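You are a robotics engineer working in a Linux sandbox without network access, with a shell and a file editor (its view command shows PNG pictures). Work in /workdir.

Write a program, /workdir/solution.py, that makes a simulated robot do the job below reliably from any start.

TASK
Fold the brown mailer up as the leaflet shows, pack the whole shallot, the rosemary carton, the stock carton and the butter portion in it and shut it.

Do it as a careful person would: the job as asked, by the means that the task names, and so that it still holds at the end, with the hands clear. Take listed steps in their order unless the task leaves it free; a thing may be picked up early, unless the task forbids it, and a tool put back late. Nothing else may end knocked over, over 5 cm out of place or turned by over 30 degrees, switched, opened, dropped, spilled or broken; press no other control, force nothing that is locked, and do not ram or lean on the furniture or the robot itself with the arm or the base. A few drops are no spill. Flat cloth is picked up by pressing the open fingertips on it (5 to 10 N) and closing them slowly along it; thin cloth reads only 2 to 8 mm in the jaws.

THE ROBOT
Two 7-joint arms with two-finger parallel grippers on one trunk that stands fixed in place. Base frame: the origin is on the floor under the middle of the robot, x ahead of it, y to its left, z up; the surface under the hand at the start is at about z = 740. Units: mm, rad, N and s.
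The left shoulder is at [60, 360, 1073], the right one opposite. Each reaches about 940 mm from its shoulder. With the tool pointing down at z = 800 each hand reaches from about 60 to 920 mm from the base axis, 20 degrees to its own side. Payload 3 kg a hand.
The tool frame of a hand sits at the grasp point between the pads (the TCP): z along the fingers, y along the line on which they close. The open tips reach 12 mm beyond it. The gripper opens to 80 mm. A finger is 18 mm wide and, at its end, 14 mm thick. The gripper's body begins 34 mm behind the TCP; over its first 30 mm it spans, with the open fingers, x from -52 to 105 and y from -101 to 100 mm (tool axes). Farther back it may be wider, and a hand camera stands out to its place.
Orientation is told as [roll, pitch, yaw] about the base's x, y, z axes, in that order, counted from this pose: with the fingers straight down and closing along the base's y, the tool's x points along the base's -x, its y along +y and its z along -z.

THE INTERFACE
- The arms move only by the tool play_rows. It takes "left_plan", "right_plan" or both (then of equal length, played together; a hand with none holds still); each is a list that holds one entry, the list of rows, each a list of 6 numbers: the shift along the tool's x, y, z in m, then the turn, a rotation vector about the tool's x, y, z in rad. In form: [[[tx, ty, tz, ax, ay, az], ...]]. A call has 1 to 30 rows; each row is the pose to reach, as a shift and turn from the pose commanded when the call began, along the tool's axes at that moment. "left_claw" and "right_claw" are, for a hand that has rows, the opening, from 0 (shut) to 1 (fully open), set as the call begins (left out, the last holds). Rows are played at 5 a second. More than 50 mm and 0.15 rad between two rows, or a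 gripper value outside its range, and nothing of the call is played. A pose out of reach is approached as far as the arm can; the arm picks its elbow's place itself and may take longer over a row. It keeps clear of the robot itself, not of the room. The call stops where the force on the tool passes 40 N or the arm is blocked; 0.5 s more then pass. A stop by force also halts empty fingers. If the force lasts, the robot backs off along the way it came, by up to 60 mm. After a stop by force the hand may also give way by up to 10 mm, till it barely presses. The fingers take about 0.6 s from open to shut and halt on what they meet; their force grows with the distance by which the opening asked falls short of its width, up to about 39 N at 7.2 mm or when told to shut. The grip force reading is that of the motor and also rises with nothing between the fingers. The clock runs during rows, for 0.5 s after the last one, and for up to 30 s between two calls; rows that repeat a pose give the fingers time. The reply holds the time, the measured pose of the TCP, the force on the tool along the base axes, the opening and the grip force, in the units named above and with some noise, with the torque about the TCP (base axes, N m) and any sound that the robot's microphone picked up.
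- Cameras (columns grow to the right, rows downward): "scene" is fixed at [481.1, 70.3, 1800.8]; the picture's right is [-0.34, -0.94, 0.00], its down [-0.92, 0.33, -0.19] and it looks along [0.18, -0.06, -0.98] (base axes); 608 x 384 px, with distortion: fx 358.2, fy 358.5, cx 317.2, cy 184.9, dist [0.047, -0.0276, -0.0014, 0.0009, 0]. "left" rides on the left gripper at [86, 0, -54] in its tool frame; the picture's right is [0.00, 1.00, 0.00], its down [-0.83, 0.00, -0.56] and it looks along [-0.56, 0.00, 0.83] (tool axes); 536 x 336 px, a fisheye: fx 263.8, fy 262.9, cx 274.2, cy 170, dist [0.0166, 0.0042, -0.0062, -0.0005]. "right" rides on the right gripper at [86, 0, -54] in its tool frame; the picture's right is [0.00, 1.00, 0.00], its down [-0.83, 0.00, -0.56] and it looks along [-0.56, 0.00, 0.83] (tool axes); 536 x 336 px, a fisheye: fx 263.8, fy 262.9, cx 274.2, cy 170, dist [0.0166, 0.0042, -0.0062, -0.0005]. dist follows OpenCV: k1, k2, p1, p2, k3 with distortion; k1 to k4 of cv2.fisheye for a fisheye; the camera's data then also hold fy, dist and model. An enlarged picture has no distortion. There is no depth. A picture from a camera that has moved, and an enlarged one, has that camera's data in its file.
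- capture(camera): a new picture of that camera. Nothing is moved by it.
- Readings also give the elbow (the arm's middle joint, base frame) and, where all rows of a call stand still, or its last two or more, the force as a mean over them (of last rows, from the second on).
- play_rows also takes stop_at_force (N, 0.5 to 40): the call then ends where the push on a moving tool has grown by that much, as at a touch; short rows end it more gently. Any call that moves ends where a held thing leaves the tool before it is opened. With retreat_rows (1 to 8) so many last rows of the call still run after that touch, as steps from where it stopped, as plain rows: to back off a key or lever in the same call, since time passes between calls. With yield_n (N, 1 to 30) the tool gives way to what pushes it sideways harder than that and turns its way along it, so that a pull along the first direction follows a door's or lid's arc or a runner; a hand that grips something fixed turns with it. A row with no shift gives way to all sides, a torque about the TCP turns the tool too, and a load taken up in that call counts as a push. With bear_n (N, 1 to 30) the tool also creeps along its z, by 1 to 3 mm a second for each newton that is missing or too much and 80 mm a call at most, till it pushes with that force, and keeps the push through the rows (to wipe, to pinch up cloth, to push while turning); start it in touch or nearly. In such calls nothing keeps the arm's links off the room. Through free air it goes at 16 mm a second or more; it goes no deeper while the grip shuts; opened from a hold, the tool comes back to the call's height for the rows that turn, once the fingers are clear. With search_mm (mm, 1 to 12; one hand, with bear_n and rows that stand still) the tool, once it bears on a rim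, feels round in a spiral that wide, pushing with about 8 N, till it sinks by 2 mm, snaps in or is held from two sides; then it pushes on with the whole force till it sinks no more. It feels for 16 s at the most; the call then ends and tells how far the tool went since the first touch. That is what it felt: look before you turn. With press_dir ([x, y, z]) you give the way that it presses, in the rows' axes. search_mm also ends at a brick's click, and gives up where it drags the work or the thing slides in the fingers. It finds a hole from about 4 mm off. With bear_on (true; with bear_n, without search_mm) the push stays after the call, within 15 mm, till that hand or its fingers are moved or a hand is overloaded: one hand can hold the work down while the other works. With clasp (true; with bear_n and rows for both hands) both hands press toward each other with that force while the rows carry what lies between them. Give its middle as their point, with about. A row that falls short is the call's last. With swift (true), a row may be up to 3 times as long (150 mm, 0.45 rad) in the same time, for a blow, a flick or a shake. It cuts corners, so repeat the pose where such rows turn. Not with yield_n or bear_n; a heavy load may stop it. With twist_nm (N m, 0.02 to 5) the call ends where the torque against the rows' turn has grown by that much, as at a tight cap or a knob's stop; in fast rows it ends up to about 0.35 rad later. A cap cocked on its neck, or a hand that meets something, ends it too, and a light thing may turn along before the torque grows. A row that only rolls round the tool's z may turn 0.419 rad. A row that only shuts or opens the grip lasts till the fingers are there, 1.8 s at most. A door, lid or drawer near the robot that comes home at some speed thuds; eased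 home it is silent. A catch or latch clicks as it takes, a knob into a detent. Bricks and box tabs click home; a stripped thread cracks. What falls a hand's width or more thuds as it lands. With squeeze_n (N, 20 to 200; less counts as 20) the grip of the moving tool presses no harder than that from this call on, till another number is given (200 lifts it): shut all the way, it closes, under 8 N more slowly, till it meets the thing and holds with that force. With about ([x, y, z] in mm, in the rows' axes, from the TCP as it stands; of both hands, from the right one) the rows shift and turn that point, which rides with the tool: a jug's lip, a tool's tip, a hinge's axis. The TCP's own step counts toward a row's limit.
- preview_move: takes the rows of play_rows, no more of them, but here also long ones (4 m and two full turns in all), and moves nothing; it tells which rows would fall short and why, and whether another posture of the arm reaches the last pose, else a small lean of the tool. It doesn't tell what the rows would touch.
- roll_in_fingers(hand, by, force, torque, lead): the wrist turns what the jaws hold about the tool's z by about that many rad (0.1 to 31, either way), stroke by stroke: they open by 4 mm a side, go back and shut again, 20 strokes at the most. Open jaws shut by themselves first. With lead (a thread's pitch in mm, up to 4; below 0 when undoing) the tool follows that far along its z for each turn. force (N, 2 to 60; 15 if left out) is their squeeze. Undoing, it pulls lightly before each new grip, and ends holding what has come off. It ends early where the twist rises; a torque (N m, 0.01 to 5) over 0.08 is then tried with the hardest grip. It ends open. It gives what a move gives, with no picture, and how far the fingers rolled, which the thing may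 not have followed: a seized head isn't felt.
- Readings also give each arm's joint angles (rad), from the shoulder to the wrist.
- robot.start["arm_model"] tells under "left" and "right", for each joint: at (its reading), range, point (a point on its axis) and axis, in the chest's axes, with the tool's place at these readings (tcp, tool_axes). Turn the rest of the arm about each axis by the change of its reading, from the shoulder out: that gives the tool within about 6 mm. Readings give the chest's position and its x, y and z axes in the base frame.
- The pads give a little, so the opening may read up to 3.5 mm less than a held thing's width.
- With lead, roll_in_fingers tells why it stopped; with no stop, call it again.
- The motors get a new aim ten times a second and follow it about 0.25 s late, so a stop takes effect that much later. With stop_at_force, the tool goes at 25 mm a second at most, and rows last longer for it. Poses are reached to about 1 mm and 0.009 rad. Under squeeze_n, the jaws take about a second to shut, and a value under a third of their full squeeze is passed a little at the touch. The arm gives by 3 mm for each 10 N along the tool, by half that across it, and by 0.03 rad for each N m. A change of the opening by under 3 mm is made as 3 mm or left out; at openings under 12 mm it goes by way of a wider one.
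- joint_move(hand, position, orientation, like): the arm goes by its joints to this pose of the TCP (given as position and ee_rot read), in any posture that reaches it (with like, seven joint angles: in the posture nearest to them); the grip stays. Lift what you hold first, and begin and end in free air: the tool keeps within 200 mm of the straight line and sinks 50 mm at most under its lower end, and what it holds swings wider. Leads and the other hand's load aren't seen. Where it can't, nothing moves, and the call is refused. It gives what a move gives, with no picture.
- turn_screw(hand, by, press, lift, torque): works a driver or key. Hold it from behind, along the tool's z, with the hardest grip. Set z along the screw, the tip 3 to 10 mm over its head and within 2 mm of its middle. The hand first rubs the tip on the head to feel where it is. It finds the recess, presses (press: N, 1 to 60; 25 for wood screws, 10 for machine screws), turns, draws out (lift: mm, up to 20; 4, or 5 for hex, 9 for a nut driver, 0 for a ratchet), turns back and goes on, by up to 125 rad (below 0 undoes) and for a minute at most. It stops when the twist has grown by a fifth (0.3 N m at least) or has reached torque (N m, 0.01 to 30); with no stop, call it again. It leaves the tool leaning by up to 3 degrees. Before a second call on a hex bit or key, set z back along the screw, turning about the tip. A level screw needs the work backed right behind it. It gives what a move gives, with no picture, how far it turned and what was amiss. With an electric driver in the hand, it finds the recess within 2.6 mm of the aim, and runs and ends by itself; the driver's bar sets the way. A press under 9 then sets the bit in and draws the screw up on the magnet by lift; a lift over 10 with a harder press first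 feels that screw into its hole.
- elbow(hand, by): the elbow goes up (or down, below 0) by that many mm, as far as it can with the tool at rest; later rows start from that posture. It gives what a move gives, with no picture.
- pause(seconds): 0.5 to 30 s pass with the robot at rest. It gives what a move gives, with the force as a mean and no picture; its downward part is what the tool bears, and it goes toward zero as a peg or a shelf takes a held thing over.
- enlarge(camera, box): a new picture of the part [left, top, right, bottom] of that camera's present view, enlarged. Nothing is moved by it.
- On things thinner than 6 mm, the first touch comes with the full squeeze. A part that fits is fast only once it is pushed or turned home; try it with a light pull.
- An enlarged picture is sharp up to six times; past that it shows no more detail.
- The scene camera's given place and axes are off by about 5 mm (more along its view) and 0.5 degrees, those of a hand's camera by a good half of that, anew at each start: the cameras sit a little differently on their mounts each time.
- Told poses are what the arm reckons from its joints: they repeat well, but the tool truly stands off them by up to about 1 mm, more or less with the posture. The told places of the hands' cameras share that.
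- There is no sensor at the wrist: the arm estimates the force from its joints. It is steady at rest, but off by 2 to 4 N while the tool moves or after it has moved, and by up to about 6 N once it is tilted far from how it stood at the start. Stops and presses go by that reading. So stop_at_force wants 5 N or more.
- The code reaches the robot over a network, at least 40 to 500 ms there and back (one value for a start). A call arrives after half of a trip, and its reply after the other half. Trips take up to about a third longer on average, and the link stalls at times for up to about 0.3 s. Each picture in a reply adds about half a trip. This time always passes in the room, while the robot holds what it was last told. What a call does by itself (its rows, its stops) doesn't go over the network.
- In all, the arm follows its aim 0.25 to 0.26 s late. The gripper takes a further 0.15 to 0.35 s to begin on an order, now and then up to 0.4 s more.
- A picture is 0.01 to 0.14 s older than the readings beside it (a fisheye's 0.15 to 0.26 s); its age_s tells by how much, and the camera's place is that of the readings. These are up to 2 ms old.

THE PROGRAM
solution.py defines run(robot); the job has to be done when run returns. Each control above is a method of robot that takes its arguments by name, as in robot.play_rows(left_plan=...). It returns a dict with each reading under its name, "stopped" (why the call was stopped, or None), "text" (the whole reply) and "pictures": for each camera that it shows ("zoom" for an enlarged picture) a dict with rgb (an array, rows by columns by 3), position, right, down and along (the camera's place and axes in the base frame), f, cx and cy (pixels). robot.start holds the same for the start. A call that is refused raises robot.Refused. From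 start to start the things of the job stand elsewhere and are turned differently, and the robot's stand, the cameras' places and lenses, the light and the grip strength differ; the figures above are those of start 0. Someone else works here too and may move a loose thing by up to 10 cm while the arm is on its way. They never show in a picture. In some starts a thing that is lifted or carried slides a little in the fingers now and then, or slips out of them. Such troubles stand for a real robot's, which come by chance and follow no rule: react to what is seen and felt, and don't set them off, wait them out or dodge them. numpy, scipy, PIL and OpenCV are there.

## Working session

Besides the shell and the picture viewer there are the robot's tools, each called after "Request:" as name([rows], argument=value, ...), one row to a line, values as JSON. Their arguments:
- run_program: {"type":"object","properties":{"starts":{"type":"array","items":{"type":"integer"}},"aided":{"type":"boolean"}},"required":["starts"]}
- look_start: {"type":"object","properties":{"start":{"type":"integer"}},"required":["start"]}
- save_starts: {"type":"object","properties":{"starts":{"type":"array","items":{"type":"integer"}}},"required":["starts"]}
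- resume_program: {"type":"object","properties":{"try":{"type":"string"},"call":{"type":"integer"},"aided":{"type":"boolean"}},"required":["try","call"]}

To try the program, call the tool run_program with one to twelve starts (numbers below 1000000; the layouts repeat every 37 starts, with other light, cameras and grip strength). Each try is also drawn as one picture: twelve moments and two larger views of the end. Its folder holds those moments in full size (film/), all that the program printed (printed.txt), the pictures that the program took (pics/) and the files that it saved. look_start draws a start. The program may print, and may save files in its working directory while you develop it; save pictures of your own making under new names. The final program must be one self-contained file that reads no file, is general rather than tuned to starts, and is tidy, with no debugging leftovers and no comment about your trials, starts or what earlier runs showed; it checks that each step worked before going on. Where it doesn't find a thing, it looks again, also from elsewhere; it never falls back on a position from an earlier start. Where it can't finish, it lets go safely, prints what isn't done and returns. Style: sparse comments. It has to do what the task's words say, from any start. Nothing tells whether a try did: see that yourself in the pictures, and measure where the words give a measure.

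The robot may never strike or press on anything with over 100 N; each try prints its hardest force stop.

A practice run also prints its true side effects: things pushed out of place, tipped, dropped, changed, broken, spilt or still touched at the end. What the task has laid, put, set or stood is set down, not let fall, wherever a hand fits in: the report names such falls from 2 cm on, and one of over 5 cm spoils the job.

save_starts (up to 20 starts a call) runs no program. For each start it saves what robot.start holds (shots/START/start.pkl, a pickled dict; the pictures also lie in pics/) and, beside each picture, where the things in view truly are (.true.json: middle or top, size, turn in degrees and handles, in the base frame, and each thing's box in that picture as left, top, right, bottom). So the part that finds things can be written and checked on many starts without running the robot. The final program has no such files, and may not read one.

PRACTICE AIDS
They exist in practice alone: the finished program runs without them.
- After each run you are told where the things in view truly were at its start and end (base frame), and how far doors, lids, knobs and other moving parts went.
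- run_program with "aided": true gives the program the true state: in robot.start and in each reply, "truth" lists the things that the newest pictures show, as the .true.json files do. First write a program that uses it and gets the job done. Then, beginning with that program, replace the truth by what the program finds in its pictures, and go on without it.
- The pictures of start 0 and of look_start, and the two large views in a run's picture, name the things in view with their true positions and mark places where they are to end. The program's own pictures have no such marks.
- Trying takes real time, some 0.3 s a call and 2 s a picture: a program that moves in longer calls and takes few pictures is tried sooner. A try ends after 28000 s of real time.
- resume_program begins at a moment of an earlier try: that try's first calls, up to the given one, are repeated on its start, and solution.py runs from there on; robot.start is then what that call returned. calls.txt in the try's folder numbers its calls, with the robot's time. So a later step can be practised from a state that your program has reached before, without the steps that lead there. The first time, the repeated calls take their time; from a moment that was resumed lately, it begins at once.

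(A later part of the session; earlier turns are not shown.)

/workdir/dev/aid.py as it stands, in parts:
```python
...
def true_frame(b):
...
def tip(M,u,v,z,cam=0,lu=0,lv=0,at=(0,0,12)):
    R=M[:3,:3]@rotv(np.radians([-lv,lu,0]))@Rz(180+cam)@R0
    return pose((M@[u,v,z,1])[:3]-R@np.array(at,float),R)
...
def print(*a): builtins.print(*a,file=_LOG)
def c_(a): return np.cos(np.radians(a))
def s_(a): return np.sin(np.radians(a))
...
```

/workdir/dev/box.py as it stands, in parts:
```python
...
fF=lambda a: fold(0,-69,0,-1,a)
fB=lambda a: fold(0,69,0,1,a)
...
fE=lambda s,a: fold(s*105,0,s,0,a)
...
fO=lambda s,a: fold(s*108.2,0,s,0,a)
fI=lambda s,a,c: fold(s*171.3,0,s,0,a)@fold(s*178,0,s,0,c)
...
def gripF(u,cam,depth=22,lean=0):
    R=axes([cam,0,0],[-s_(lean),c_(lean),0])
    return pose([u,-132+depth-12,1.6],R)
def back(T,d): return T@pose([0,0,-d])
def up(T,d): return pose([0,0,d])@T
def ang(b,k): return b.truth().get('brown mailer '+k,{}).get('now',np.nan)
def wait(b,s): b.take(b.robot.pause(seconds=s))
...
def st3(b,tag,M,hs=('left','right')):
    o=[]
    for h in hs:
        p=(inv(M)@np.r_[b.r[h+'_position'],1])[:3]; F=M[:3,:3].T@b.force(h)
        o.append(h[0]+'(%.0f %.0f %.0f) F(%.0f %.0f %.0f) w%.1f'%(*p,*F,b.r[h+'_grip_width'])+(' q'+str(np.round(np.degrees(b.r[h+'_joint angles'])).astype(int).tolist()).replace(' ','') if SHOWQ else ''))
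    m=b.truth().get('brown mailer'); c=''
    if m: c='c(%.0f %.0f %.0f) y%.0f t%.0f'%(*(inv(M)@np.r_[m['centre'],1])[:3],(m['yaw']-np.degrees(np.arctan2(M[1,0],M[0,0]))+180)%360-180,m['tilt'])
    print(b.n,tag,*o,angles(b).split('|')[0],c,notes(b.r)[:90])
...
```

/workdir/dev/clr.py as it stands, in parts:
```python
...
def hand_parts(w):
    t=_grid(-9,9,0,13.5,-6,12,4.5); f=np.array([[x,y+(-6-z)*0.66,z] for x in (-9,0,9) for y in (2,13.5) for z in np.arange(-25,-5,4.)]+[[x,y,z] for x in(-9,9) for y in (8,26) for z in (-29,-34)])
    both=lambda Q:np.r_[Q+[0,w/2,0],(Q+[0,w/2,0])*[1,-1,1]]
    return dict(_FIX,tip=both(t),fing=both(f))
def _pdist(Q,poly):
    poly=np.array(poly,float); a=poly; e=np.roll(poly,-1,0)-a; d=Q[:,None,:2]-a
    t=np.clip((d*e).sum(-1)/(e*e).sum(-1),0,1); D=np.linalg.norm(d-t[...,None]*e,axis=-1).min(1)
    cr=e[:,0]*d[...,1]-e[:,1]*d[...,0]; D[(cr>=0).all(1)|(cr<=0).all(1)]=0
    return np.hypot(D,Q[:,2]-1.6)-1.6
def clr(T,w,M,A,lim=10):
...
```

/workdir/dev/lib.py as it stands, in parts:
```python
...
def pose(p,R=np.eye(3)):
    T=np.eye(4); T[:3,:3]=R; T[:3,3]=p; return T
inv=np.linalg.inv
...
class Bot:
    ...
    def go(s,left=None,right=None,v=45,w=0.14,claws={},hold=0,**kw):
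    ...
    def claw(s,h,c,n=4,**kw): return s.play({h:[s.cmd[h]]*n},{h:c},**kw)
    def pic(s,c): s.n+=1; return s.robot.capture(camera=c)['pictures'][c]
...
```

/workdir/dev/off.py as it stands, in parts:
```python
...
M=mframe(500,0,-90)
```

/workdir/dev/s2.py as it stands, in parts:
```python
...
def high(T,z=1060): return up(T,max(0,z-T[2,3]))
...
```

```bash
cd /workdir; cat dev/clr.py dev/off.py dev/mk.sh dev/last.sh dev/pics.py dev/util.py; ls runs | tail; ls start0/pics
```

```text
def _rect(a,b,c,d): return [(a,c),(b,c),(b,d),(a,d)]
_EAR=[(105,72),(169,72),(169,114),(145,127),(105,130)]
_WING=[(97,133.5),(107,136),(124.5,150),(140,172.5),(150.3,191),(150.3,239.5),(97,258)]
def panels(A):
    g=lambda k:A.get(k,0); F=fF(g('F')); B=fB(g('B')); L=B@fL(g('lid'))
    P={'base':(np.eye(4),_rect(-108,108,-69,69)),'F':(F,_rect(-105,105,-132,-69)),'B':(B,_rect(-105,105,69,132.2)),'lid':(L,_rect(-97,97,132.2,266.6)),
       'tuck':(L@fT(g('tuck')),[(-92,266.6),(92,266.6),(92,305),(86,317),(72,323),(-72,323),(-86,317),(-92,305)])}
    for s,n in ((-1,'L'),(1,'R')):
        m=lambda Q,sv=1:[(s*u,sv*v) for u,v in Q]; O=fO(s,g(n+'O'))
        P[n+'Fe']=(F@fE(s,g(n+'Fe')),m(_EAR,-1)); P[n+'Be']=(B@fE(s,g(n+'Be')),m(_EAR)); P[n+'W']=(L@fW(s,g(n+'W')),m(_WING))
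        P[n+'O']=(O,m(_rect(108.2,171.3,-70,70))); P[n+'I']=(O@fI(s,g(n+'T'),g(n+'I')),m([(178,-66),(239,-63),(239,63),(178,66)]))
    return P
def _grid(x0,x1,y0,y1,z0,z1,d=7):
    ax=[np.linspace(a,b,max(2,int(abs(b-a)/d)+1)) for a,b in ((x0,x1),(y0,y1),(z0,z1))]
    G=np.stack(np.meshgrid(*ax,indexing='ij'),-1); m=np.ones(G.shape[:3],bool); m[1:-1,1:-1,1:-1]=False
    return G[m]
def _cyl(r,z0,z1): return np.array([[r*c_(a),r*s_(a),z] for a in range(0,360,12) for z in np.arange(z0,z1+1,10)])
_k=np.arange(120)+.5; _S=np.c_[np.sqrt(1-(1-_k/60)**2)*np.cos(_k*2.4),np.sqrt(1-(1-_k/60)**2)*np.sin(_k*2.4),1-_k/60]
_FIX={'body':np.r_[_grid(-17,17,-103,103,-50,-34),_grid(-24,24,-103,103,-112,-50)],'bbox':_grid(-52,-28,-16,16,-85,-44),'cam':np.r_[_S*21+[94,0,-66],_grid(24,80,-8,8,-100,-72)],'l7':np.r_[_cyl(45,-260,-105),_grid(-30,30,-92,92,-165,-115,12)]}
def hand_parts(w):
    t=_grid(-9,9,0,13.5,-6,12,4.5); f=np.array([[x,y+(-6-z)*0.66,z] for x in (-9,0,9) for y in (2,13.5) for z in np.arange(-25,-5,4.)]+[[x,y,z] for x in(-9,9) for y in (8,26) for z in (-29,-34)])
    both=lambda Q:np.r_[Q+[0,w/2,0],(Q+[0,w/2,0])*[1,-1,1]]
    return dict(_FIX,tip=both(t),fing=both(f))
def _pdist(Q,poly):
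    poly=np.array(poly,float); a=poly; e=np.roll(poly,-1,0)-a; d=Q[:,None,:2]-a
    t=np.clip((d*e).sum(-1)/(e*e).sum(-1),0,1); D=np.linalg.norm(d-t[...,None]*e,axis=-1).min(1)
    cr=e[:,0]*d[...,1]-e[:,1]*d[...,0]; D[(cr>=0).all(1)|(cr<=0).all(1)]=0
    return np.hypot(D,Q[:,2]-1.6)-1.6
def clr(T,w,M,A,lim=10):
    X=inv(M)@T; out={}; PN=panels(A)
    for pn,Q in hand_parts(w).items():
        Q=Q@X[:3,:3].T+X[:3,3]
        if Q[:,2].min()<lim: out[pn+'-table']=round(Q[:,2].min())
        for k,(F,poly) in PN.items():
            I=inv(F); d=_pdist(Q@I[:3,:3].T+I[:3,3],poly).min()
            if d<lim: out[pn+'-'+k]=round(d)
    return out
import sys,builtins
for f in ('lib','aid','box','s2','s3','clr'): exec(open(f'/workdir/dev/{f}.py').read().replace("open('log.txt','w',buffering=1)","sys.stdout"))
M=mframe(500,0,-90)
#!/bin/bash
cd /workdir; cat dev/lib.py "$@" > solution.py; python3 -m py_compile solution.py
#!/bin/bash
d=$(ls -d /workdir/runs/* | tail -1); echo $d; cat $d/log.txt | cut -c1-${1:-170}
import sys; sys.path.insert(0,'/workdir/dev')
from util import *; from montage import *
import os
d=sorted(glob.glob('/workdir/runs/*'))[-1]
a=sys.argv[1:]
if a and a[0].startswith('r'): d=glob.glob('/workdir/runs/'+a.pop(0)[1:]+'*')[0]
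L=[p for p in sorted(glob.glob(d+'/pics/*.png')) if not os.path.basename(p).startswith('000')]
cols=int(a[0]) if a else 3; sc=float(a[1]) if len(a)>1 else 1.0
if len(a)>2: L=eval('L'+a[2]) if ':' in a[2] else [L[i] for i in eval(a[2])]
ims=[]
for p in L:
    c=loadpic(p); im=c['rgb']
    if c['down'][2]>0.1: im=im[::-1,::-1]
    ims.append(np.clip(im*min(2.0,230/np.percentile(im,98)),0,255).astype(np.uint8))
montage(ims,cols,'/workdir/view/a.png',sc,[os.path.basename(p) for p in L]); print(len(L))
import numpy as np, cv2, json, pickle, glob
from PIL import Image
def project(c, P):
    P=np.asarray(P,float); d=P-np.asarray(c['position'])
    x=d@np.asarray(c['right']); y=d@np.asarray(c['down']); z=d@np.asarray(c['along'])
    m=c.get('model'); f=c['f']; fy=c.get('fy',f)
    if m=='fisheye':
        r=np.hypot(x,y); th=np.arctan2(r,z); k=c['dist']; t2=th*th
        s=th*(1+t2*(k[0]+t2*(k[1]+t2*(k[2]+t2*k[3]))))/np.maximum(r,1e-9)
        u,v=x*s,y*s
    else:
        z=np.maximum(z,1e-6); u,v=x/z,y/z
        if m=='radial':
            k1,k2,p1,p2,k3=c['dist']; r2=np.minimum(u*u+v*v,2.0); s=1+r2*(k1+r2*(k2+r2*k3))
            u,v=u*s+2*p1*u*v+p2*(r2+2*u*u), v*s+p1*(r2+2*v*v)+2*p2*u*v
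    return np.stack([f*u+c['cx'],fy*v+c['cy']],-1)
def loadpic(path):
    c=json.load(open(path.replace('.png','.json'))); c['rgb']=np.array(Image.open(path).convert('RGB')); return c
def truth(i):
    d={}
    for c in ['scene','left','right']:
        for t in json.load(open(f'/workdir/shots/{i}/pics/000_{c}.true.json'))['things']: d[t['name']]=t
    return d
def topview(c,x0,x1,y0,y1,res,z=743):
    X,Y=np.meshgrid(np.arange(x1,x0,-res),np.arange(y1,y0,-res),indexing='ij')
    uv=project(c,np.stack([X,Y,np.full_like(X,z,dtype=float)],-1)).astype(np.float32)
    return cv2.remap(c['rgb'],uv[...,0],uv[...,1],cv2.INTER_CUBIC)
030_start5
031_start5
032_start5
033_start5
034_start5
035_start5
036_start5
037_start5
038_start5
039_start5
000_left.json
000_left.png
000_right.json
000_right.png
000_scene.json
000_scene.png
```

View /workdir/start0/pics/000_scene.png

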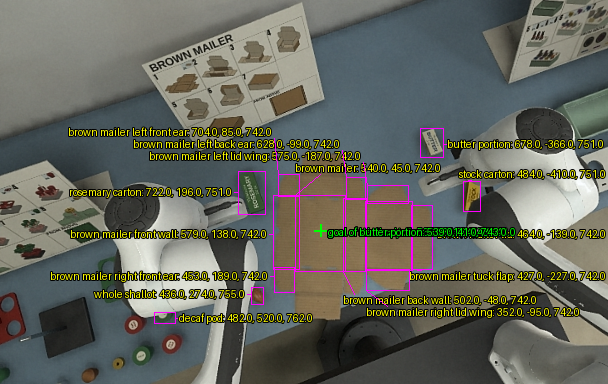

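```bash
cd /workdir; ls runs/039_start5 runs/039_start5/film runs/039_start5/pics; cat runs/039_start5/log.txt | cut -c1-200; ls view | head -50
```

```text
runs/039_start5:
calls.txt
film
film.png
log.txt
pics
printed.txt
solution.py

runs/039_start5/film:
00_201s.png
01_201s.png
02_212s.png
03_212s.png
04_225s.png
05_225s.png
06_243s.png
07_243s.png
08_250s.png
09_250s.png
10_251s.png
11_251s.png

runs/039_start5/pics:
115_scene.json
115_scene.png
116_left.json
116_left.png
117_right.json
117_right.png
6 hold r(45 -68 55) F(-3 -0 16) w2.9 F=90 B=66  c(1 1 2) y0 t0 
9 e45 l(-155 -49 39) F(2 -1 -1) w0.0 F=90 B=66 LFe=44  c(-0 0 2) y0 t0 
10 e90 l(-120 -24 40) F(0 1 2) w0.0 F=90 B=66 LFe=90  c(-0 0 2) y0 t0 
11 e135 l(-91 -25 40) F(1 1 0) w0.0 F=90 B=66 LFe=135  c(-0 0 2) y0 t0 
13 off l(-207 -38 90) F(3 1 -0) w0.0 r(44 -69 54) F(-1 -1 15) w2.9 F=90 B=66 LFe=80  c(-0 0 1) y0 t0 
CALL 13
ABORT 14 stops so far: 1, the hardest at 40 N / stopped in row 10 (left hand): the force on the tool passed its limit at 40 N (the readings are from after the stop); the commanded pose is now the meas
a.png
flat.npy
m0.png
m1.png
```

View /workdir/runs/039_start5/film.png

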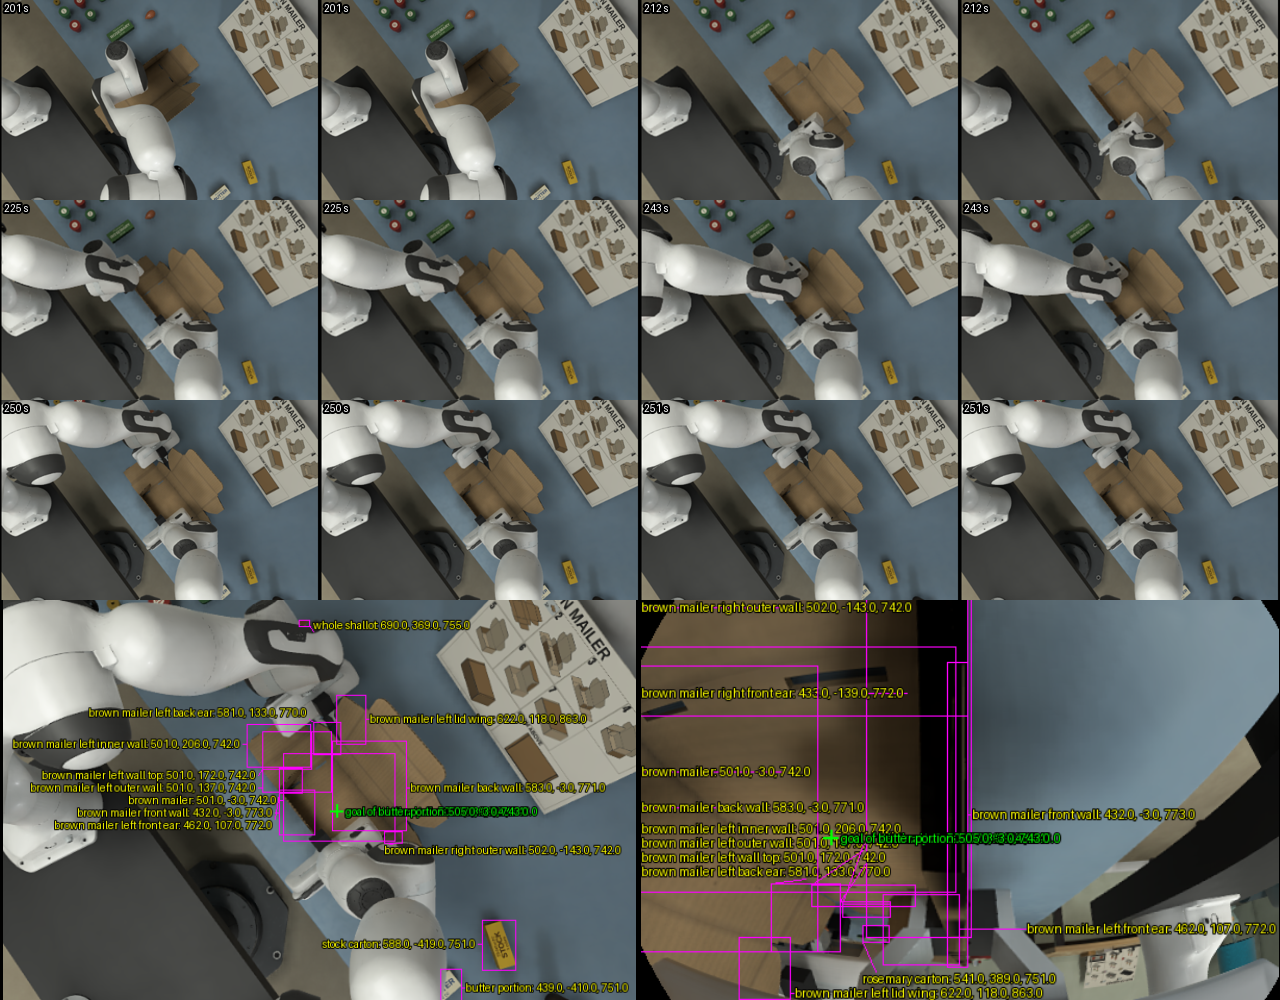

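```bash
cd /workdir; cat > /tmp/be.py <<'E'
exec(open('/workdir/dev/off.py').read())
s=-1
def contact(R,X,p,poly,w=0):
    n=-X[:3,2]; T=pose((M@X@np.r_[p,1])[:3]-R[:,2]*12,R)
    H=hand_parts(w); Q=np.r_[H['tip'],H['fing']]; I=inv(M@X)@T; Q=Q@I[:3,:3].T+I[:3,3]
    Z=Q.copy(); Z[:,2]=1.6; ins=_pdist(Z,poly)<-1.0
    d=Q[ins,2].max() if ins.any() else 0
    k=np.argmax(np.where(ins,Q[:,2],-1e9))
    return pose(M[:3,:3]@n*d)@T,Q[k]
poly=[(s*u,v) for u,v in _EAR]
def ev(e,cam,lu,lv,r,sh,A=65):
    X=fB(A)@fE(s,e); R=tip(M,0,0,0,cam,lu,lv)[:3,:3]
    T,q=contact(R,X,[s*(105+r),69+sh,0],poly)
    c=clr(T,0,M,dict(F=90,B=A,LFe=80,LBe=e),25)
    c={k:v for k,v in c.items() if k not in('tip-LBe','fing-LBe')}
    return c,q
for e in (0,20,40,60,80,100,120,135):
    best=[]
    for cam in (180,200,220,240,255,270):
      bb=None
      for lu in (-40,-25,-10):
        for lv in (-20,0,20):
            c,q=ev(e,cam,lu,lv,50,36)
            m=min(c.values()) if c else 25
            if bb is None or m>bb[0]: bb=(m,cam,lu,lv,min(c,key=c.get) if c else '')
      best.append(bb)
    print(e,best)
E
time python3 /tmp/be.py
```

```text
0 [(3, 180, -40, 20, 'cam-table'), (6, 200, -40, 0, 'bbox-LW'), (8, 220, -40, 0, 'body-table'), (3, 240, -25, 0, 'body-LW'), (-1, 255, -25, -20, 'body-LW'), (-1, 270, -25, -20, 'body-LW')]
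20 [(14, 180, -25, -20, 'body-LBe'), (11, 200, -40, 0, 'bbox-LW'), (12, 220, -40, 0, 'bbox-LW'), (8, 240, -40, -20, 'cam-LI'), (14, 255, -25, -20, 'bbox-LW'), (18, 270, -25, -20, 'body-LBe')]
40 [(21, 180, -40, 0, 'cam-table'), (20, 200, -40, 0, 'bbox-LW'), (18, 220, -40, 0, 'bbox-LW'), (24, 240, -25, -20, 'body-LBe'), (23, 255, -25, -20, 'body-LBe'), (24, 270, -25, -20, 'body-LBe')]
60 [(18, 180, -40, -20, 'body-LW'), (25, 200, -40, 0, ''), (21, 220, -40, 0, 'bbox-LW'), (25, 240, -40, -20, ''), (25, 255, -25, -20, ''), (25, 270, -25, -20, '')]
80 [(5, 180, -40, -20, 'body-LW'), (20, 200, -40, 0, 'body-LW'), (25, 220, -40, 0, ''), (25, 240, -40, -20, ''), (25, 255, -25, -20, ''), (25, 270, -25, -20, '')]
100 [(2, 180, -25, -20, 'body-LW'), (6, 200, -40, -20, 'body-F'), (25, 220, -40, 0, ''), (25, 240, -40, -20, ''), (25, 255, -25, -20, ''), (25, 270, -10, 0, '')]
120 [(0, 180, -25, -20, 'body-LW'), (2, 200, -10, -20, 'body-F'), (20, 220, -40, -20, 'body-LW'), (25, 240, -40, -20, ''), (24, 255, -10, 0, 'bbox-LW'), (25, 270, -10, 0, '')]
135 [(-1, 180, -40, 0, 'body-LW'), (-1, 200, -40, -20, 'body-LW'), (8, 220, -40, -20, 'body-LW'), (18, 240, -40, -20, 'cam-LFe'), (18, 255, -10, 0, 'bbox-lid'), (20, 270, -10, 0, 'bbox-LW')]
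real	0m9.500s
user	0m9.508s
sys	0m0.088s
```

```bash
cd /workdir; sed -i '/^for e in (0,20/,$d' /tmp/be.py; cat > /tmp/be2.py <<'E'
exec(open('/tmp/be.py').read())
import itertools
res=[]
for cam,lu,lv,sh in itertools.product((180,195,210,225),(-45,-40,-35,-30),(-15,-5,5),(30,36,42)):
    c,q=ev(0,cam,lu,lv,55,sh); m=min(c.values())
    res.append((m,cam,lu,lv,sh,min(c,key=c.get),np.round(q[:2]).tolist()))
res.sort(reverse=True)
for r in res[:10]: print(r)
for e in range(0,136,15):
    cam=np.interp(e,[0,110],[200,270]); lu=np.interp(e,[20,120],[-38,-12]); lv=np.interp(e,[0,50,120],[-5,-15,-8])
    print(e,ev(e,cam,lu,lv,np.interp(e,[0,60],[55,48]),34))
E
time python3 /tmp/be2.py
```

```text
(15, 225, -35, 5, 42, 'body-table', [-163.0, 114.0])
(13, 225, -30, 5, 36, 'bbox-LW', [-167.0, 116.0])
(11, 225, -30, 5, 42, 'bbox-LW', [-162.0, 114.0])
(11, 225, -35, -5, 36, 'bbox-LW', [-168.0, 114.0])
(11, 225, -40, -5, 42, 'bbox-LW', [-166.0, 114.0])
(11, 210, -45, 5, 42, 'body-table', [-168.0, 111.0])
(10, 225, -30, 5, 30, 'tip-table', [-167.0, 112.0])
(10, 180, -35, -15, 42, 'bbox-LW', [-162.0, 118.0])
(9, 225, -35, 5, 36, 'body-table', [-168.0, 115.0])
(9, 225, -40, -5, 36, 'body-table', [-169.0, 113.0])
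0 ({'body-LBe': 22, 'bbox-LW': 11, 'cam-table': 6, 'cam-LI': 24, 'tip-table': 15, 'tip-LO': 24}, array([-168.333678  ,  112.90889748,   22.64937001]))
15 ({'body-LBe': 25, 'bbox-LW': 17, 'cam-table': 14, 'cam-LI': 24, 'tip-table': 22, 'tip-LO': 24}, array([-165.43611747,  115.30216573,   17.9865626 ]))
30 ({'bbox-LW': 22}, array([-165.99133579,  116.21833063,   16.17684396]))
45 ({}, array([-159.55531336,  117.52938338,   14.53636757]))
60 ({}, array([-148.9194542 ,  109.67600883,   14.21372759]))
75 ({}, array([-150.00161151,  110.38724812,   14.13110865]))
90 ({}, array([-150.89886533,  110.8054305 ,   14.06806624]))
105 ({}, array([-151.7018407 ,  110.97000711,   14.07280246]))
120 ({}, array([-154.1749515 ,  110.34616271,   14.4188551 ]))
135 ({}, array([-157.8667903 ,  110.34616271,   13.6234447 ]))
real	0m3.686s
user	0m3.829s
sys	0m0.040s
```

```bash
cd /workdir; cat > dev/s3.py <<'E'
def touch(M,R,p,n,half=(9,13.5)):
    Rm=M[:3,:3].T@R
    d=max(abs(Rm[:,0]@n)*half[0]+abs(Rm[:,1]@n)*half[1],0)
    return pose((M@np.r_[p+n*d,1])[:3]-R[:,2]*12,R)
def contact(M,R,X,p,poly,w=0):
    n=-X[:3,2]; T=pose((M@X@np.r_[p,1])[:3]-R[:,2]*12,R)
    H=hand_parts(w); Q=np.r_[H['tip'],H['fing']]; I=inv(M@X)@T; Q=Q@I[:3,:3].T+I[:3,3]
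    Z=Q.copy(); Z[:,2]=1.6; ins=_pdist(Z,poly)<-1.0
    return pose(M[:3,:3]@n*(Q[ins,2].max() if ins.any() else 0))@T
def hold_front(b,h,s,M,u=45,lean=25,F=90,depth=7,a0=75):
    G=gripF(s*u,s,21,lean)
    if b.r[h+'_grip_width']<10:
        b.go(**{h:M@fF(a0)@gripF(s*26,s)}); b.claw(h,0.3,3)
    else: b.go(**{h:[high(M@fF(a0)@back(G,60)),M@fF(a0)@back(G,50)]},claws={h:0.3})
    b.go(**{h:M@fF(a0)@G},v=15,hold=1); b.claw(h,0,4)
    b.go(**{h:M@fF(F)@G}); b.go(**{h:up(M@fF(F)@G,-depth)},v=2,hold=1); st3(b,'hold',M,[h])
def ear_pose(M,s,back_,A,e,extra=0):
    I=np.interp
    if back_:
        R=tip(M,0,0,0,270+s*I(e,[0,100],[45,0]),s*I(e,[20,120],[33,12]),I(e,[0,50,120],[3,-12,-8]))[:3,:3]
        X=fB(A)@fE(s,e)
        return pose(M[:3,:3]@X[:3,2]*-extra)@contact(M,R,X,[s*(105+I(e,[0,60],[53,47])),69+I(e,[0,60],[38,34]),0],[(s*u,v) for u,v in _EAR])
    X=fF(A)@fE(s,e); R=tip(M,0,0,0,0 if s>0 else 180,s*25)[:3,:3]
    return touch(M,R,(X@[s*(105+I(e,[0,40],[50,45])),-96,-extra,1])[:3],-X[:3,2])
def ear(b,w,s,M,back_,A,top=135):
    T=lambda e,x=0: ear_pose(M,s,back_,A,e,x)
    out=lambda X,d,z=0: pose(M[:3,:3]@[s*d,0,z])@X
    S=T(0,8 if back_ else 12)
    b.go(**{w:[out(S,80,60),out(S,35,8),S]},v=25,claws={w:0})
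    for e0,e1 in ((0,45),(45,90),(90,top)):
        b.go(**{w:[T(e) for e in np.linspace(e0,e1,7)[1:]]},v=8,hold=1); st3(b,f'e{e1}',M,[w])
    wait(b,10)
    b.go(**{w:[T(e) for e in np.arange(top-10,59,-10)]+[out(T(60),60,50)]},v=15); st3(b,'off',M)
def finger(M,s,u,z,w,v=-38,corner=13.5):
    return tip(M,s*(u+w/2+corner),v,z,270)
def chain_pt(s,O,T,I,r):
    p=fO(1,O)@fI(1,T,I)@[178+r,0,0,1]; return p[0],p[2]
def chain_lift(b,w,s,M,W=48):
    G=lambda u,z: finger(M,s,u,z,W)
    b.go(**{w:[G(262,90),G(250,20)]},claws={w:W/80})
    b.go(**{w:[G(245,3),G(244,0.3)]},v=8,hold=1)
    b.go(**{w:G(238,0.3)},v=2,hold=1); st3(b,'edge',M)
    b.go(**{w:[G(108.2+(130-min(a,4)*0.3)*c_(a),0.3+133*s_(a)) for a in np.r_[0.7:4:0.8,4:41:2]]},hold=1); st3(b,'lift',M)
    b.go(**{w:[G(232,78),G(250,45)]},v=10,hold=1); st3(b,'rel',M)
def chain_up(b,w,s,M,W=48,a0=15):
    G=lambda u,z: finger(M,s,u,z,W)
    def path(a):
        u,z=chain_pt(s,a,0,0,63); return G(u-2,z-13)
    b.go(**{w:up(pose(M[:3,:3]@[s*8,0,0])@path(a0),0)},v=10)
    for e0,e1 in ((a0,50),(50,75),(75,90)):
        b.go(**{w:[path(a) for a in np.arange(e0,e1+1,2.5)]},hold=1); st3(b,f'O{e1}',M,[w])
def chain_roll(b,w,s,M,W=48):
    def path(a,O=91):
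        T=min(a*0.6,90)
        if a<=90: return finger(M,s,*chain_pt(s,O,T,a-T,50),W)
        return finger(M,s,*chain_pt(s,O,T,a-T,36.5),W,corner=0)
    for e0,e1 in ((0,20),(20,45),(45,70),(70,90),(90,110),(110,130)):
        b.go(**{w:[path(a) for a in np.linspace(e0,e1,6)[1:]]},hold=1); st3(b,f'r{e1}',M,[w])
E
cat > dev/m.py <<'E'
def main(b):
    M=true_frame(b)
    b.cmd['right']=up(M@fF(90)@gripF(45,1,21,25),-7)
    ear(b,'left',-1,M,True,65); print('CALL',b.n)
    b.pic('left')
    chain_lift(b,'left',-1,M)
    chain_up(b,'left',-1,M); print('CALL',b.n); b.pic('left')
    chain_roll(b,'left',-1,M); print('CALL',b.n); b.pic('left'); b.pic('right')
E
cat > /tmp/t.py <<'E'
exec(open('/workdir/dev/off.py').read())
for e in range(0,136,15):
    T=ear_pose(M,-1,True,65,e,8 if e==0 else 0); print(e,np.round((inv(M)@T)[:3,3]),clr(T,0,M,dict(F=90,B=65,LFe=80,LBe=e),15))
E
python3 /tmp/t.py; dev/mk.sh dev/aid.py dev/box.py dev/clr.py dev/s2.py dev/s3.py dev/m.py
```

```text
0 [-165.  113.   33.] {'body-table': 12, 'body-LW': 13, 'tip-table': 14, 'tip-LBe': 8, 'fing-LBe': 6}
15 [-167.   91.   42.] {'bbox-LW': 5, 'tip-LBe': 0, 'fing-LBe': 1}
30 [-164.   76.   48.] {'bbox-LW': 12, 'tip-LBe': 0, 'fing-LBe': 1}
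45 [-157.   62.   53.] {'tip-LBe': 0, 'fing-LBe': 1}
60 [-147.   52.   57.] {'tip-LBe': 0, 'fing-LBe': 2}
75 [-136.   44.   61.] {'tip-LBe': 0, 'fing-LBe': 5}
90 [-124.   39.   64.] {'tip-LBe': 0, 'fing-LBe': 8}
105 [-111.   37.   65.] {'tip-LBe': 0, 'fing-LBe': 10}
120 [-98.  38.  65.] {'tip-LBe': 0, 'fing-LBe': 11}
135 [-85.  42.  63.] {'tip-LBe': 0, 'fing-LBe': 13}
```

```bash
cd /workdir; sed -i 's/270+s\*I(e,\[0,100\],\[45,0\]),s\*I(e,\[20,120\],\[33,12\]),I(e,\[0,50,120\],\[3,-12,-8\])/270+s*I(e,[20,100],[45,0]),s*I(e,[20,120],[33,12]),I(e,[0,30,120],[3,-12,-8])/' dev/s3.py; python3 /tmp/t.py | head -4; dev/mk.sh dev/aid.py dev/box.py dev/clr.py dev/s2.py dev/s3.py dev/m.py
```

```text
0 [-165.  113.   33.] {'body-table': 12, 'body-LW': 13, 'tip-table': 14, 'tip-LBe': 8, 'fing-LBe': 6}
15 [-167.   90.   42.] {'bbox-LW': 6, 'tip-LBe': 0, 'fing-LBe': 0}
30 [-164.   74.   48.] {'tip-LBe': 0, 'fing-LBe': 1}
45 [-157.   61.   53.] {'tip-LBe': 0, 'fing-LBe': 2}
```

Request:
resume_program(try="039_start5", call=79, aided=true)

```text
start 5: the program ran to its end; ended at 312 s after 25 calls; force stops 0; side effects: kit box front is still touched; picture: runs/040_start5/film.png
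truly, at the start (base frame, mm): brown mailer middle [613.0, 9.0, 742.0], turned -172.0 degrees; whole shallot middle [640.0, 304.0, 755.0], turned -166.0 degrees; brown mailer inside top [614.0, 5.0, 743.0], turned -172.0 degrees; rosemary carton middle [480.0, 249.0, 751.0], turned -50.0 degrees; stock carton middle [588.0, -419.0, 751.0], turned 68.0 degrees; butter portion middle [448.0, -336.0, 751.0], turned 58.0 degrees; brown mailer right lid wing middle [523.0, -208.0, 742.0], turned to 0.0 degrees (shut 90.0, open 0.0); brown mailer front wall middle [599.0, 108.0, 742.0], turned to -0.0 degrees (shut 90.0, open 0.0); brown mailer lid middle [642.0, -189.0, 742.0], turned to -0.0 degrees (shut 90.0, open 0.0); brown mailer tuck flap middle [655.0, -283.0, 742.0], turned to 0.0 degrees (shut 90.0, open 0.0); brown mailer left front ear middle [734.0, 126.0, 742.0], turned to -0.0 degrees (shut 90.0, open 0.0); brown mailer right back ear middle [493.0, -109.0, 742.0], turned to -0.0 degrees (shut 90.0, open 0.0); brown mailer right front ear middle [465.0, 88.0, 742.0], turned to -0.0 degrees (shut 90.0, open 0.0); brown mailer back wall middle [628.0, -91.0, 742.0], turned to 0.0 degrees (shut 90.0, open 0.0); brown mailer left outer wall middle [752.0, 29.0, 742.0], turned to 0.0 degrees (shut 90.0, open 0.0); brown mailer right outer wall middle [475.0, -11.0, 742.0], turned to 0.0 degrees (shut 90.0, open 0.0)
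truly, at the end (base frame, mm): brown mailer middle [502.0, -4.0, 741.0], turned -90.0 degrees; whole shallot middle [690.0, 369.0, 755.0], turned 180.0 degrees; brown mailer inside top [506.0, -4.0, 743.0], turned -90.0 degrees; rosemary carton middle [541.0, 389.0, 751.0], turned 0.0 degrees; stock carton middle [588.0, -419.0, 751.0], turned 68.0 degrees; butter portion middle [439.0, -410.0, 751.0], turned 0.0 degrees; brown mailer left front ear middle [465.0, 106.0, 772.0], turned to 79.7 degrees (shut 90.0, open 0.0); brown mailer front wall middle [433.0, -4.0, 773.0], turned to 89.6 degrees (shut 90.0, open 0.0); brown mailer left outer wall middle [503.0, 136.0, 742.0], turned to 0.8 degrees (shut 90.0, open 0.0); brown mailer left back ear middle [554.0, 105.0, 781.0], turned to 81.5 degrees (shut 90.0, open 0.0); brown mailer right front ear middle [432.0, -140.0, 772.0], turned to 0.0 degrees (shut 90.0, open 0.0); brown mailer left wall top middle [504.0, 171.0, 742.0], turned to -0.9 degrees (shut 90.0, open 0.0); brown mailer right outer wall middle [501.0, -144.0, 742.0], turned to 0.3 degrees (shut 90.0, open 0.0); brown mailer left inner wall middle [504.0, 205.0, 742.0], turned to -0.7 degrees (shut 90.0, open 0.0); brown mailer back wall middle [582.0, -5.0, 771.0], turned to 69.4 degrees (shut 90.0, open 0.0); brown mailer right wall top middle [501.0, -179.0, 742.0], turned to -0.0 degrees (shut 90.0, open 0.0)
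truly, parts that move: brown mailer right lid wing turns from 90 (shut) to 0 (open) degrees: 0 at the start, 0 to 0 on the way, 0 at the end; brown mailer front wall turns from 90 (shut) to 0 (open) degrees: -0 at the start, -0 to 90.4 on the way, 89.6 at the end; brown mailer lid turns from 90 (shut) to 0 (open) degrees: -0 at the start, -0.4 to -0 on the way, -0.4 at the end; brown mailer tuck flap turns from 90 (shut) to 0 (open) degrees: 0 at the start, 0 to 0 on the way, 0 at the end; brown mailer left front ear turns from 90 (shut) to 0 (open) degrees: -0 at the start, -0 to 134.7 on the way, 79.7 at the end; brown mailer right back ear turns from 90 (shut) to 0 (open) degrees: -0 at the start, -0 to 0.1 on the way, 0.1 at the end; brown mailer right front ear turns from 90 (shut) to 0 (open) degrees: -0 at the start, -0 to -0 on the way, 0 at the end; brown mailer back wall turns from 90 (shut) to 0 (open) degrees: 0 at the start, 0 to 78.4 on the way, 69.4 at the end
```

```bash
cd /workdir; dev/last.sh 200
```

```text
/workdir/runs/040_start5
2 e45 l(-156 61 53) F(1 1 -1) w0.0 F=90 B=78 LFe=80 LBe=38  c(1 1 2) y-0 t1 
3 e90 l(-124 39 63) F(-1 2 -1) w0.0 F=90 B=73 LFe=80 LBe=88  c(1 1 2) y-0 t0 
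4 e135 l(-85 42 63) F(0 0 -1) w0.0 F=90 B=73 LFe=80 LBe=138  c(1 1 1) y-0 t0 
6 off l(-207 52 107) F(1 3 -1) w0.0 r(44 -69 54) F(-1 1 13) w2.9 F=90 LFe=80 LBe=82  c(1 1 1) y-0 t0 
CALL 6
10 edge l(-278 -37 12) F(-7 2 0) w45.8 r(45 -69 54) F(1 1 14) w2.9 F=90 B=69 LFe=80  c(2 1 2) y-0 t0 
11 lift l(-243 -38 98) F(1 2 -0) w47.9 r(45 -69 54) F(1 1 13) w2.9 F=90 B=69 LFe=80 LBe=82 LO=1 LT=-1 LI=-1  c(2 1 1) y-0 t0 
12 rel l(-287 -38 57) F(2 0 1) w47.9 r(45 -69 54) F(2 0 14) w2.9 F=90 B=69 LFe=80 LO=1 LT=-1 LI=-1  c(2 1 1) y-0 t0 
14 O50 l(-230 -38 101) F(1 1 -1) w47.9 F=90 B=69 LFe=80 LBe=82 LO=1 LT=-1 LI=-1  c(2 1 1) y-0 t0 
15 O75 l(-179 -38 129) F(1 1 0) w47.9 F=90 B=69 LFe=80 LBe=82 LO=1 LT=-1 LI=-1  c(2 1 1) y-0 t0 
16 O90 l(-144 -37 133) F(-0 1 -0) w47.9 F=90 B=69 LFe=80 LBe=82 LO=1 LT=-1 LI=-1  c(2 1 1) y-0 t0 
CALL 16
18 r20 l(-126 -37 131) F(-0 -1 0) w47.9 F=90 B=69 LFe=80 LBe=82 LO=1 LT=-1  c(2 1 1) y-0 t0 
19 r45 l(-106 -37 118) F(-1 1 1) w47.9 F=90 B=69 LFe=80 LBe=82 LO=1 LT=-1  c(1 1 1) y-0 t0 
GAP 15
20 r70 l(-93 -37 99) F(-0 -0 1) w47.9 F=90 B=69 LFe=80 LBe=82 LO=1 LT=-1 LI=-1  c(1 1 1) y-0 t0 
GAP 3
21 r90 l(-88 -37 81) F(2 -1 1) w47.9 F=90 B=69 LFe=80 LBe=82 LO=1 LT=-1 LI=-1  c(1 1 1) y-0 t0 
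GAP 2
22 r110 l(-90 -38 68) F(2 1 2) w47.9 F=90 B=69 LFe=80 LBe=82 LO=1 LT=-1 LI=-1  c(1 1 1) y-0 t0 
GAP 4
23 r130 l(-96 -38 56) F(1 0 0) w47.9 F=90 B=69 LFe=80 LBe=82 LO=1 LT=-1 LI=-1  c(1 1 1) y-0 t0 
CALL 23
```

```bash
cd /workdir; cat > dev/m.py <<'E'
def main(b):
    M=true_frame(b); s=-1; w='left'; W=0
    b.cmd['right']=up(M@fF(90)@gripF(45,1,21,25),-7)
    for v,E in ((-38,241),(-8,238)):
        G=lambda u,z: finger(M,s,u,z,W,v)
        b.go(**{w:[G(262,90),G(250,20)]},claws={w:W/80}); b.pic('left')
        b.go(**{w:[G(E+4,3),G(E+3,0)]},v=8,hold=1); st3(b,'near',M,[w])
        b.go(**{w:G(E-3,0)},v=2,hold=1); st3(b,'edge',M,[w])
        for A in ((1,2),(3,4),(6,8),(10,12,14,16),np.arange(18,41,2)):
            b.go(**{w:[G(108.2+(E-108.2-3-min(a,4)*0.3)*c_(a),(E-108.2)*s_(a)) for a in A]},hold=1); st3(b,f'lift{A[-1]}',M,[w])
        if ang(b,'left outer wall')>20: break
    b.pic('left')
E
dev/mk.sh dev/aid.py dev/box.py dev/clr.py dev/s2.py dev/s3.py dev/m.py
```

```text
(no output)
```

Request:
resume_program(try="040_start5", call=85, aided=true)

```text
start 5: the program ran to its end; ended at 294 s after 15 calls; force stops 1, the hardest at 40 N; side effects: kit box front is still touched; picture: runs/041_start5/film.png
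truly, at the start (base frame, mm): brown mailer middle [613.0, 9.0, 742.0], turned -172.0 degrees; whole shallot middle [640.0, 304.0, 755.0], turned -166.0 degrees; brown mailer inside top [614.0, 5.0, 743.0], turned -172.0 degrees; rosemary carton middle [480.0, 249.0, 751.0], turned -50.0 degrees; stock carton middle [588.0, -419.0, 751.0], turned 68.0 degrees; butter portion middle [448.0, -336.0, 751.0], turned 58.0 degrees; brown mailer right lid wing middle [523.0, -208.0, 742.0], turned to 0.0 degrees (shut 90.0, open 0.0); brown mailer front wall middle [599.0, 108.0, 742.0], turned to -0.0 degrees (shut 90.0, open 0.0); brown mailer lid middle [642.0, -189.0, 742.0], turned to -0.0 degrees (shut 90.0, open 0.0); brown mailer tuck flap middle [655.0, -283.0, 742.0], turned to 0.0 degrees (shut 90.0, open 0.0); brown mailer left front ear middle [734.0, 126.0, 742.0], turned to -0.0 degrees (shut 90.0, open 0.0); brown mailer right back ear middle [493.0, -109.0, 742.0], turned to -0.0 degrees (shut 90.0, open 0.0); brown mailer right front ear middle [465.0, 88.0, 742.0], turned to -0.0 degrees (shut 90.0, open 0.0); brown mailer back wall middle [628.0, -91.0, 742.0], turned to 0.0 degrees (shut 90.0, open 0.0); brown mailer left outer wall middle [752.0, 29.0, 742.0], turned to 0.0 degrees (shut 90.0, open 0.0); brown mailer right outer wall middle [475.0, -11.0, 742.0], turned to 0.0 degrees (shut 90.0, open 0.0)
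truly, at the end (base frame, mm): brown mailer middle [502.0, -5.0, 742.0], turned -90.0 degrees; whole shallot middle [690.0, 369.0, 755.0], turned 180.0 degrees; brown mailer inside top [506.0, -5.0, 743.0], turned -90.0 degrees; rosemary carton middle [541.0, 389.0, 751.0], turned 0.0 degrees; stock carton middle [588.0, -419.0, 751.0], turned 68.0 degrees; butter portion middle [439.0, -410.0, 751.0], turned 0.0 degrees; brown mailer front wall middle [433.0, -4.0, 773.0], turned to 89.6 degrees (shut 90.0, open 0.0); brown mailer left inner wall middle [503.0, 204.0, 742.0], turned to -0.7 degrees (shut 90.0, open 0.0); brown mailer left wall top middle [503.0, 170.0, 742.0], turned to -1.0 degrees (shut 90.0, open 0.0); brown mailer right front ear middle [432.0, -140.0, 772.0], turned to 0.0 degrees (shut 90.0, open 0.0); brown mailer left outer wall middle [503.0, 135.0, 742.0], turned to 0.9 degrees (shut 90.0, open 0.0); brown mailer right outer wall middle [501.0, -145.0, 742.0], turned to 0.3 degrees (shut 90.0, open 0.0); brown mailer left front ear middle [464.0, 106.0, 772.0], turned to 79.7 degrees (shut 90.0, open 0.0); brown mailer back wall middle [582.0, -5.0, 771.0], turned to 70.2 degrees (shut 90.0, open 0.0); brown mailer left back ear middle [553.0, 104.0, 780.0], turned to 81.5 degrees (shut 90.0, open 0.0); brown mailer right back ear middle [580.0, -141.0, 770.0], turned to 0.1 degrees (shut 90.0, open 0.0)
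truly, parts that move: brown mailer right lid wing turns from 90 (shut) to 0 (open) degrees: 0 at the start, 0 to 0 on the way, 0 at the end; brown mailer front wall turns from 90 (shut) to 0 (open) degrees: -0 at the start, -0 to 90.4 on the way, 89.6 at the end; brown mailer lid turns from 90 (shut) to 0 (open) degrees: -0 at the start, -0.4 to -0 on the way, -0.4 at the end; brown mailer tuck flap turns from 90 (shut) to 0 (open) degrees: 0 at the start, 0 to 0 on the way, 0 at the end; brown mailer left front ear turns from 90 (shut) to 0 (open) degrees: -0 at the start, -0 to 79.8 on the way, 79.7 at the end; brown mailer right back ear turns from 90 (shut) to 0 (open) degrees: -0 at the start, -0 to 0.1 on the way, 0.1 at the end; brown mailer right front ear turns from 90 (shut) to 0 (open) degrees: -0 at the start, -0 to -0 on the way, 0 at the end; brown mailer back wall turns from 90 (shut) to 0 (open) degrees: 0 at the start, 0 to 78.4 on the way, 70.2 at the end
```

```bash
cd /workdir; dev/last.sh 200
```

```text
/workdir/runs/041_start5
3 near l(-258 -37 12) F(2 2 6) w0.0 F=90 B=69 LFe=80 LBe=82  c(0 -0 1) y0 t0 
4 edge l(-255 -37 12) F(-8 2 5) w0.0 F=90 B=69 LFe=80 LBe=82  c(0 -0 2) y0 t0 
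5 lift2 l(-254 -37 15) F(-7 2 0) w0.0 F=90 B=69 LFe=80 LBe=82 LO=1  c(1 -0 1) y0 t0 
6 lift4 l(-254 -37 19) F(-9 3 -1) w0.0 F=90 B=69 LFe=80 LBe=82 LO=1 LT=2 LI=2  c(1 -0 1) y0 t0 
7 lift8 l(-252 -37 29) F(-7 -0 -1) w0.0 F=90 B=69 LFe=80 LBe=82 LO=2 LT=5 LI=5  c(1 -0 1) y0 t0 
8 lift16 l(-248 -37 47) F(-5 -0 -1) w0.0 F=90 B=69 LFe=80 LBe=82 LO=5 LT=10 LI=10  c(1 -0 1) y0 t0 
9 lift40 l(-221 -38 96) F(1 0 0) w0.0 F=90 B=69 LFe=80 LBe=82 LO=1 LT=-1 LI=-1  c(1 -0 1) y0 t0 
ABORT 12 stops so far: 1, the hardest at 40 N / stopped in row 5 (left hand): the force on the tool passed its limit at 40 N (the readings are from after the stop); the commanded pose is now the measu
```

```bash
cd /workdir
cat > dev/m.py <<'E'
def main(b):
    M=true_frame(b); s=-1; w='left'; h='right'
    H=M@fF(90)@gripF(45,1,21,25); b.cmd[h]=up(H,-7)
    G=lambda u,z,l=35: tip(M,s*u,-10,z,90-90*s,s*l,at=(-9,0,12))
    b.go(**{h:up(H,45)},v=10,hold=1)
    b.go(**{w:[G(300,80),G(262,28)]},claws={w:0}); b.pic('left'); st3(b,'up',M)
    b.go(**{w:G(228,28)},v=8,hold=1); st3(b,'under',M)
    b.go(**{w:[G(226,29),G(214,32),G(213,33)],h:[up(H,30),H,up(H,-7)]},v=4,hold=1); st3(b,'down',M); print('CALL',b.n)
    for a in (25,35,45,55,65,75,85,95):
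        r=np.interp(a,[17,45],[110,103])
        b.go(**{w:G(108+r*c_(a),r*s_(a))},v=4,hold=1); st3(b,f'a{a}',M,[w])
    b.pic('left'); b.pic('right')
E
dev/mk.sh dev/aid.py dev/box.py dev/clr.py dev/s2.py dev/s3.py dev/m.py
```

```text
(no output)
```

Request:
resume_program(try="040_start5", call=85, aided=true)

```text
start 5: the program ran to its end; ended at 280 s after 5 calls; force stops 1, the hardest at 40 N; side effects: kit box front is still touched; kit rosemary is still touched; picture: runs/042_start5/film.png
truly, at the start (base frame, mm): brown mailer middle [613.0, 9.0, 742.0], turned -172.0 degrees; whole shallot middle [640.0, 304.0, 755.0], turned -166.0 degrees; brown mailer inside top [614.0, 5.0, 743.0], turned -172.0 degrees; rosemary carton middle [480.0, 249.0, 751.0], turned -50.0 degrees; stock carton middle [588.0, -419.0, 751.0], turned 68.0 degrees; butter portion middle [448.0, -336.0, 751.0], turned 58.0 degrees; brown mailer right lid wing middle [523.0, -208.0, 742.0], turned to 0.0 degrees (shut 90.0, open 0.0); brown mailer front wall middle [599.0, 108.0, 742.0], turned to -0.0 degrees (shut 90.0, open 0.0); brown mailer lid middle [642.0, -189.0, 742.0], turned to -0.0 degrees (shut 90.0, open 0.0); brown mailer tuck flap middle [655.0, -283.0, 742.0], turned to 0.0 degrees (shut 90.0, open 0.0); brown mailer left front ear middle [734.0, 126.0, 742.0], turned to -0.0 degrees (shut 90.0, open 0.0); brown mailer right back ear middle [493.0, -109.0, 742.0], turned to -0.0 degrees (shut 90.0, open 0.0); brown mailer right front ear middle [465.0, 88.0, 742.0], turned to -0.0 degrees (shut 90.0, open 0.0); brown mailer back wall middle [628.0, -91.0, 742.0], turned to 0.0 degrees (shut 90.0, open 0.0); brown mailer left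 outer wall middle [752.0, 29.0, 742.0], turned to 0.0 degrees (shut 90.0, open 0.0); brown mailer right outer wall middle [475.0, -11.0, 742.0], turned to 0.0 degrees (shut 90.0, open 0.0)
truly, at the end (base frame, mm): brown mailer middle [496.0, -3.0, 765.0], turned -90.0 degrees; whole shallot middle [690.0, 369.0, 755.0], turned 180.0 degrees; brown mailer inside top [501.0, -3.0, 765.0], turned -90.0 degrees; rosemary carton middle [541.0, 390.0, 751.0], turned 0.0 degrees; stock carton middle [588.0, -419.0, 751.0], turned 68.0 degrees; butter portion middle [439.0, -410.0, 751.0], turned 0.0 degrees; brown mailer front wall middle [431.0, -3.0, 819.0], turned to 70.5 degrees (shut 90.0, open 0.0); brown mailer left inner wall middle [496.0, 206.0, 765.0], turned to -0.0 degrees (shut 90.0, open 0.0); brown mailer right front ear middle [432.0, -139.0, 818.0], turned to 0.0 degrees (shut 90.0, open 0.0); brown mailer left wall top middle [496.0, 172.0, 765.0], turned to -0.0 degrees (shut 90.0, open 0.0); brown mailer right outer wall middle [497.0, -143.0, 765.0], turned to 0.3 degrees (shut 90.0, open 0.0); brown mailer left outer wall middle [496.0, 137.0, 765.0], turned to 0.1 degrees (shut 90.0, open 0.0); brown mailer left front ear middle [462.0, 107.0, 818.0], turned to 79.7 degrees (shut 90.0, open 0.0); brown mailer back wall middle [583.0, -3.0, 765.0], turned to 67.3 degrees (shut 90.0, open 0.0); brown mailer left back ear middle [558.0, 107.0, 785.0], turned to 81.5 degrees (shut 90.0, open 0.0); brown mailer right back ear middle [582.0, -139.0, 764.0], turned to 0.1 degrees (shut 90.0, open 0.0)
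truly, parts that move: brown mailer right lid wing turns from 90 (shut) to 0 (open) degrees: 0 at the start, 0 to 0 on the way, 0 at the end; brown mailer front wall turns from 90 (shut) to 0 (open) degrees: -0 at the start, -0 to 89.5 on the way, 70.5 at the end; brown mailer lid turns from 90 (shut) to 0 (open) degrees: -0 at the start, -0 to -0 on the way, -0 at the end; brown mailer tuck flap turns from 90 (shut) to 0 (open) degrees: 0 at the start, 0 to 0 on the way, 0 at the end; brown mailer left front ear turns from 90 (shut) to 0 (open) degrees: -0 at the start, -0 to 79.7 on the way, 79.7 at the end; brown mailer right back ear turns from 90 (shut) to 0 (open) degrees: -0 at the start, -0 to 0.1 on the way, 0.1 at the end; brown mailer right front ear turns from 90 (shut) to 0 (open) degrees: -0 at the start, -0 to -0 on the way, 0 at the end; brown mailer back wall turns from 90 (shut) to 0 (open) degrees: 0 at the start, 0 to 67.3 on the way, 67.3 at the end
```

```bash
cd /workdir; dev/last.sh 200
```

```text
/workdir/runs/042_start5
ABORT 2 stops so far: 1, the hardest at 40 N / stopped in row 13 (left hand): the force on the tool passed its limit at 40 N (the readings are from after the stop); the commanded pose is now the measu
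```

```bash
cd /workdir
cat > dev/m.py <<'E'
def main(b):
    M=true_frame(b); s=-1; w='left'; h='right'
    H=lambda a=90: M@fF(a)@gripF(45,1,21,25); b.cmd[h]=up(H(),-7)
    G=lambda u,z,l=29: tip(M,s*u,-30,z,90-90*s,s*l,at=(-9,0,12))
    b.go(**{h:[H(),up(H(70),3),up(H(70),52)]},v=10,hold=1)
    b.go(**{w:[G(300,80),G(262,34)]},claws={w:0}); b.pic('left'); st3(b,'up',M)
    b.go(**{w:G(230,34)},v=8,hold=1); st3(b,'under',M)
    b.go(**{w:[G(229,34),G(222,35),G(215,36)],h:[up(H(70),40),up(H(70),20),H(70)]},v=4,hold=1); st3(b,'down',M)
    b.go(**{h:[H(),up(H(),-7)]},v=3,hold=1); st3(b,'press',M); print('CALL',b.n)
    for a in (25,35,45,55,65,75,85,95):
        r=np.interp(a,[17,45],[112,103])
        b.go(**{w:G(108+r*c_(a),r*s_(a))},v=4,hold=1); st3(b,f'a{a}',M,[w])
    b.pic('left'); b.pic('right')
E
dev/mk.sh dev/aid.py dev/box.py dev/clr.py dev/s2.py dev/s3.py dev/m.py
```

```text
(no output)
```

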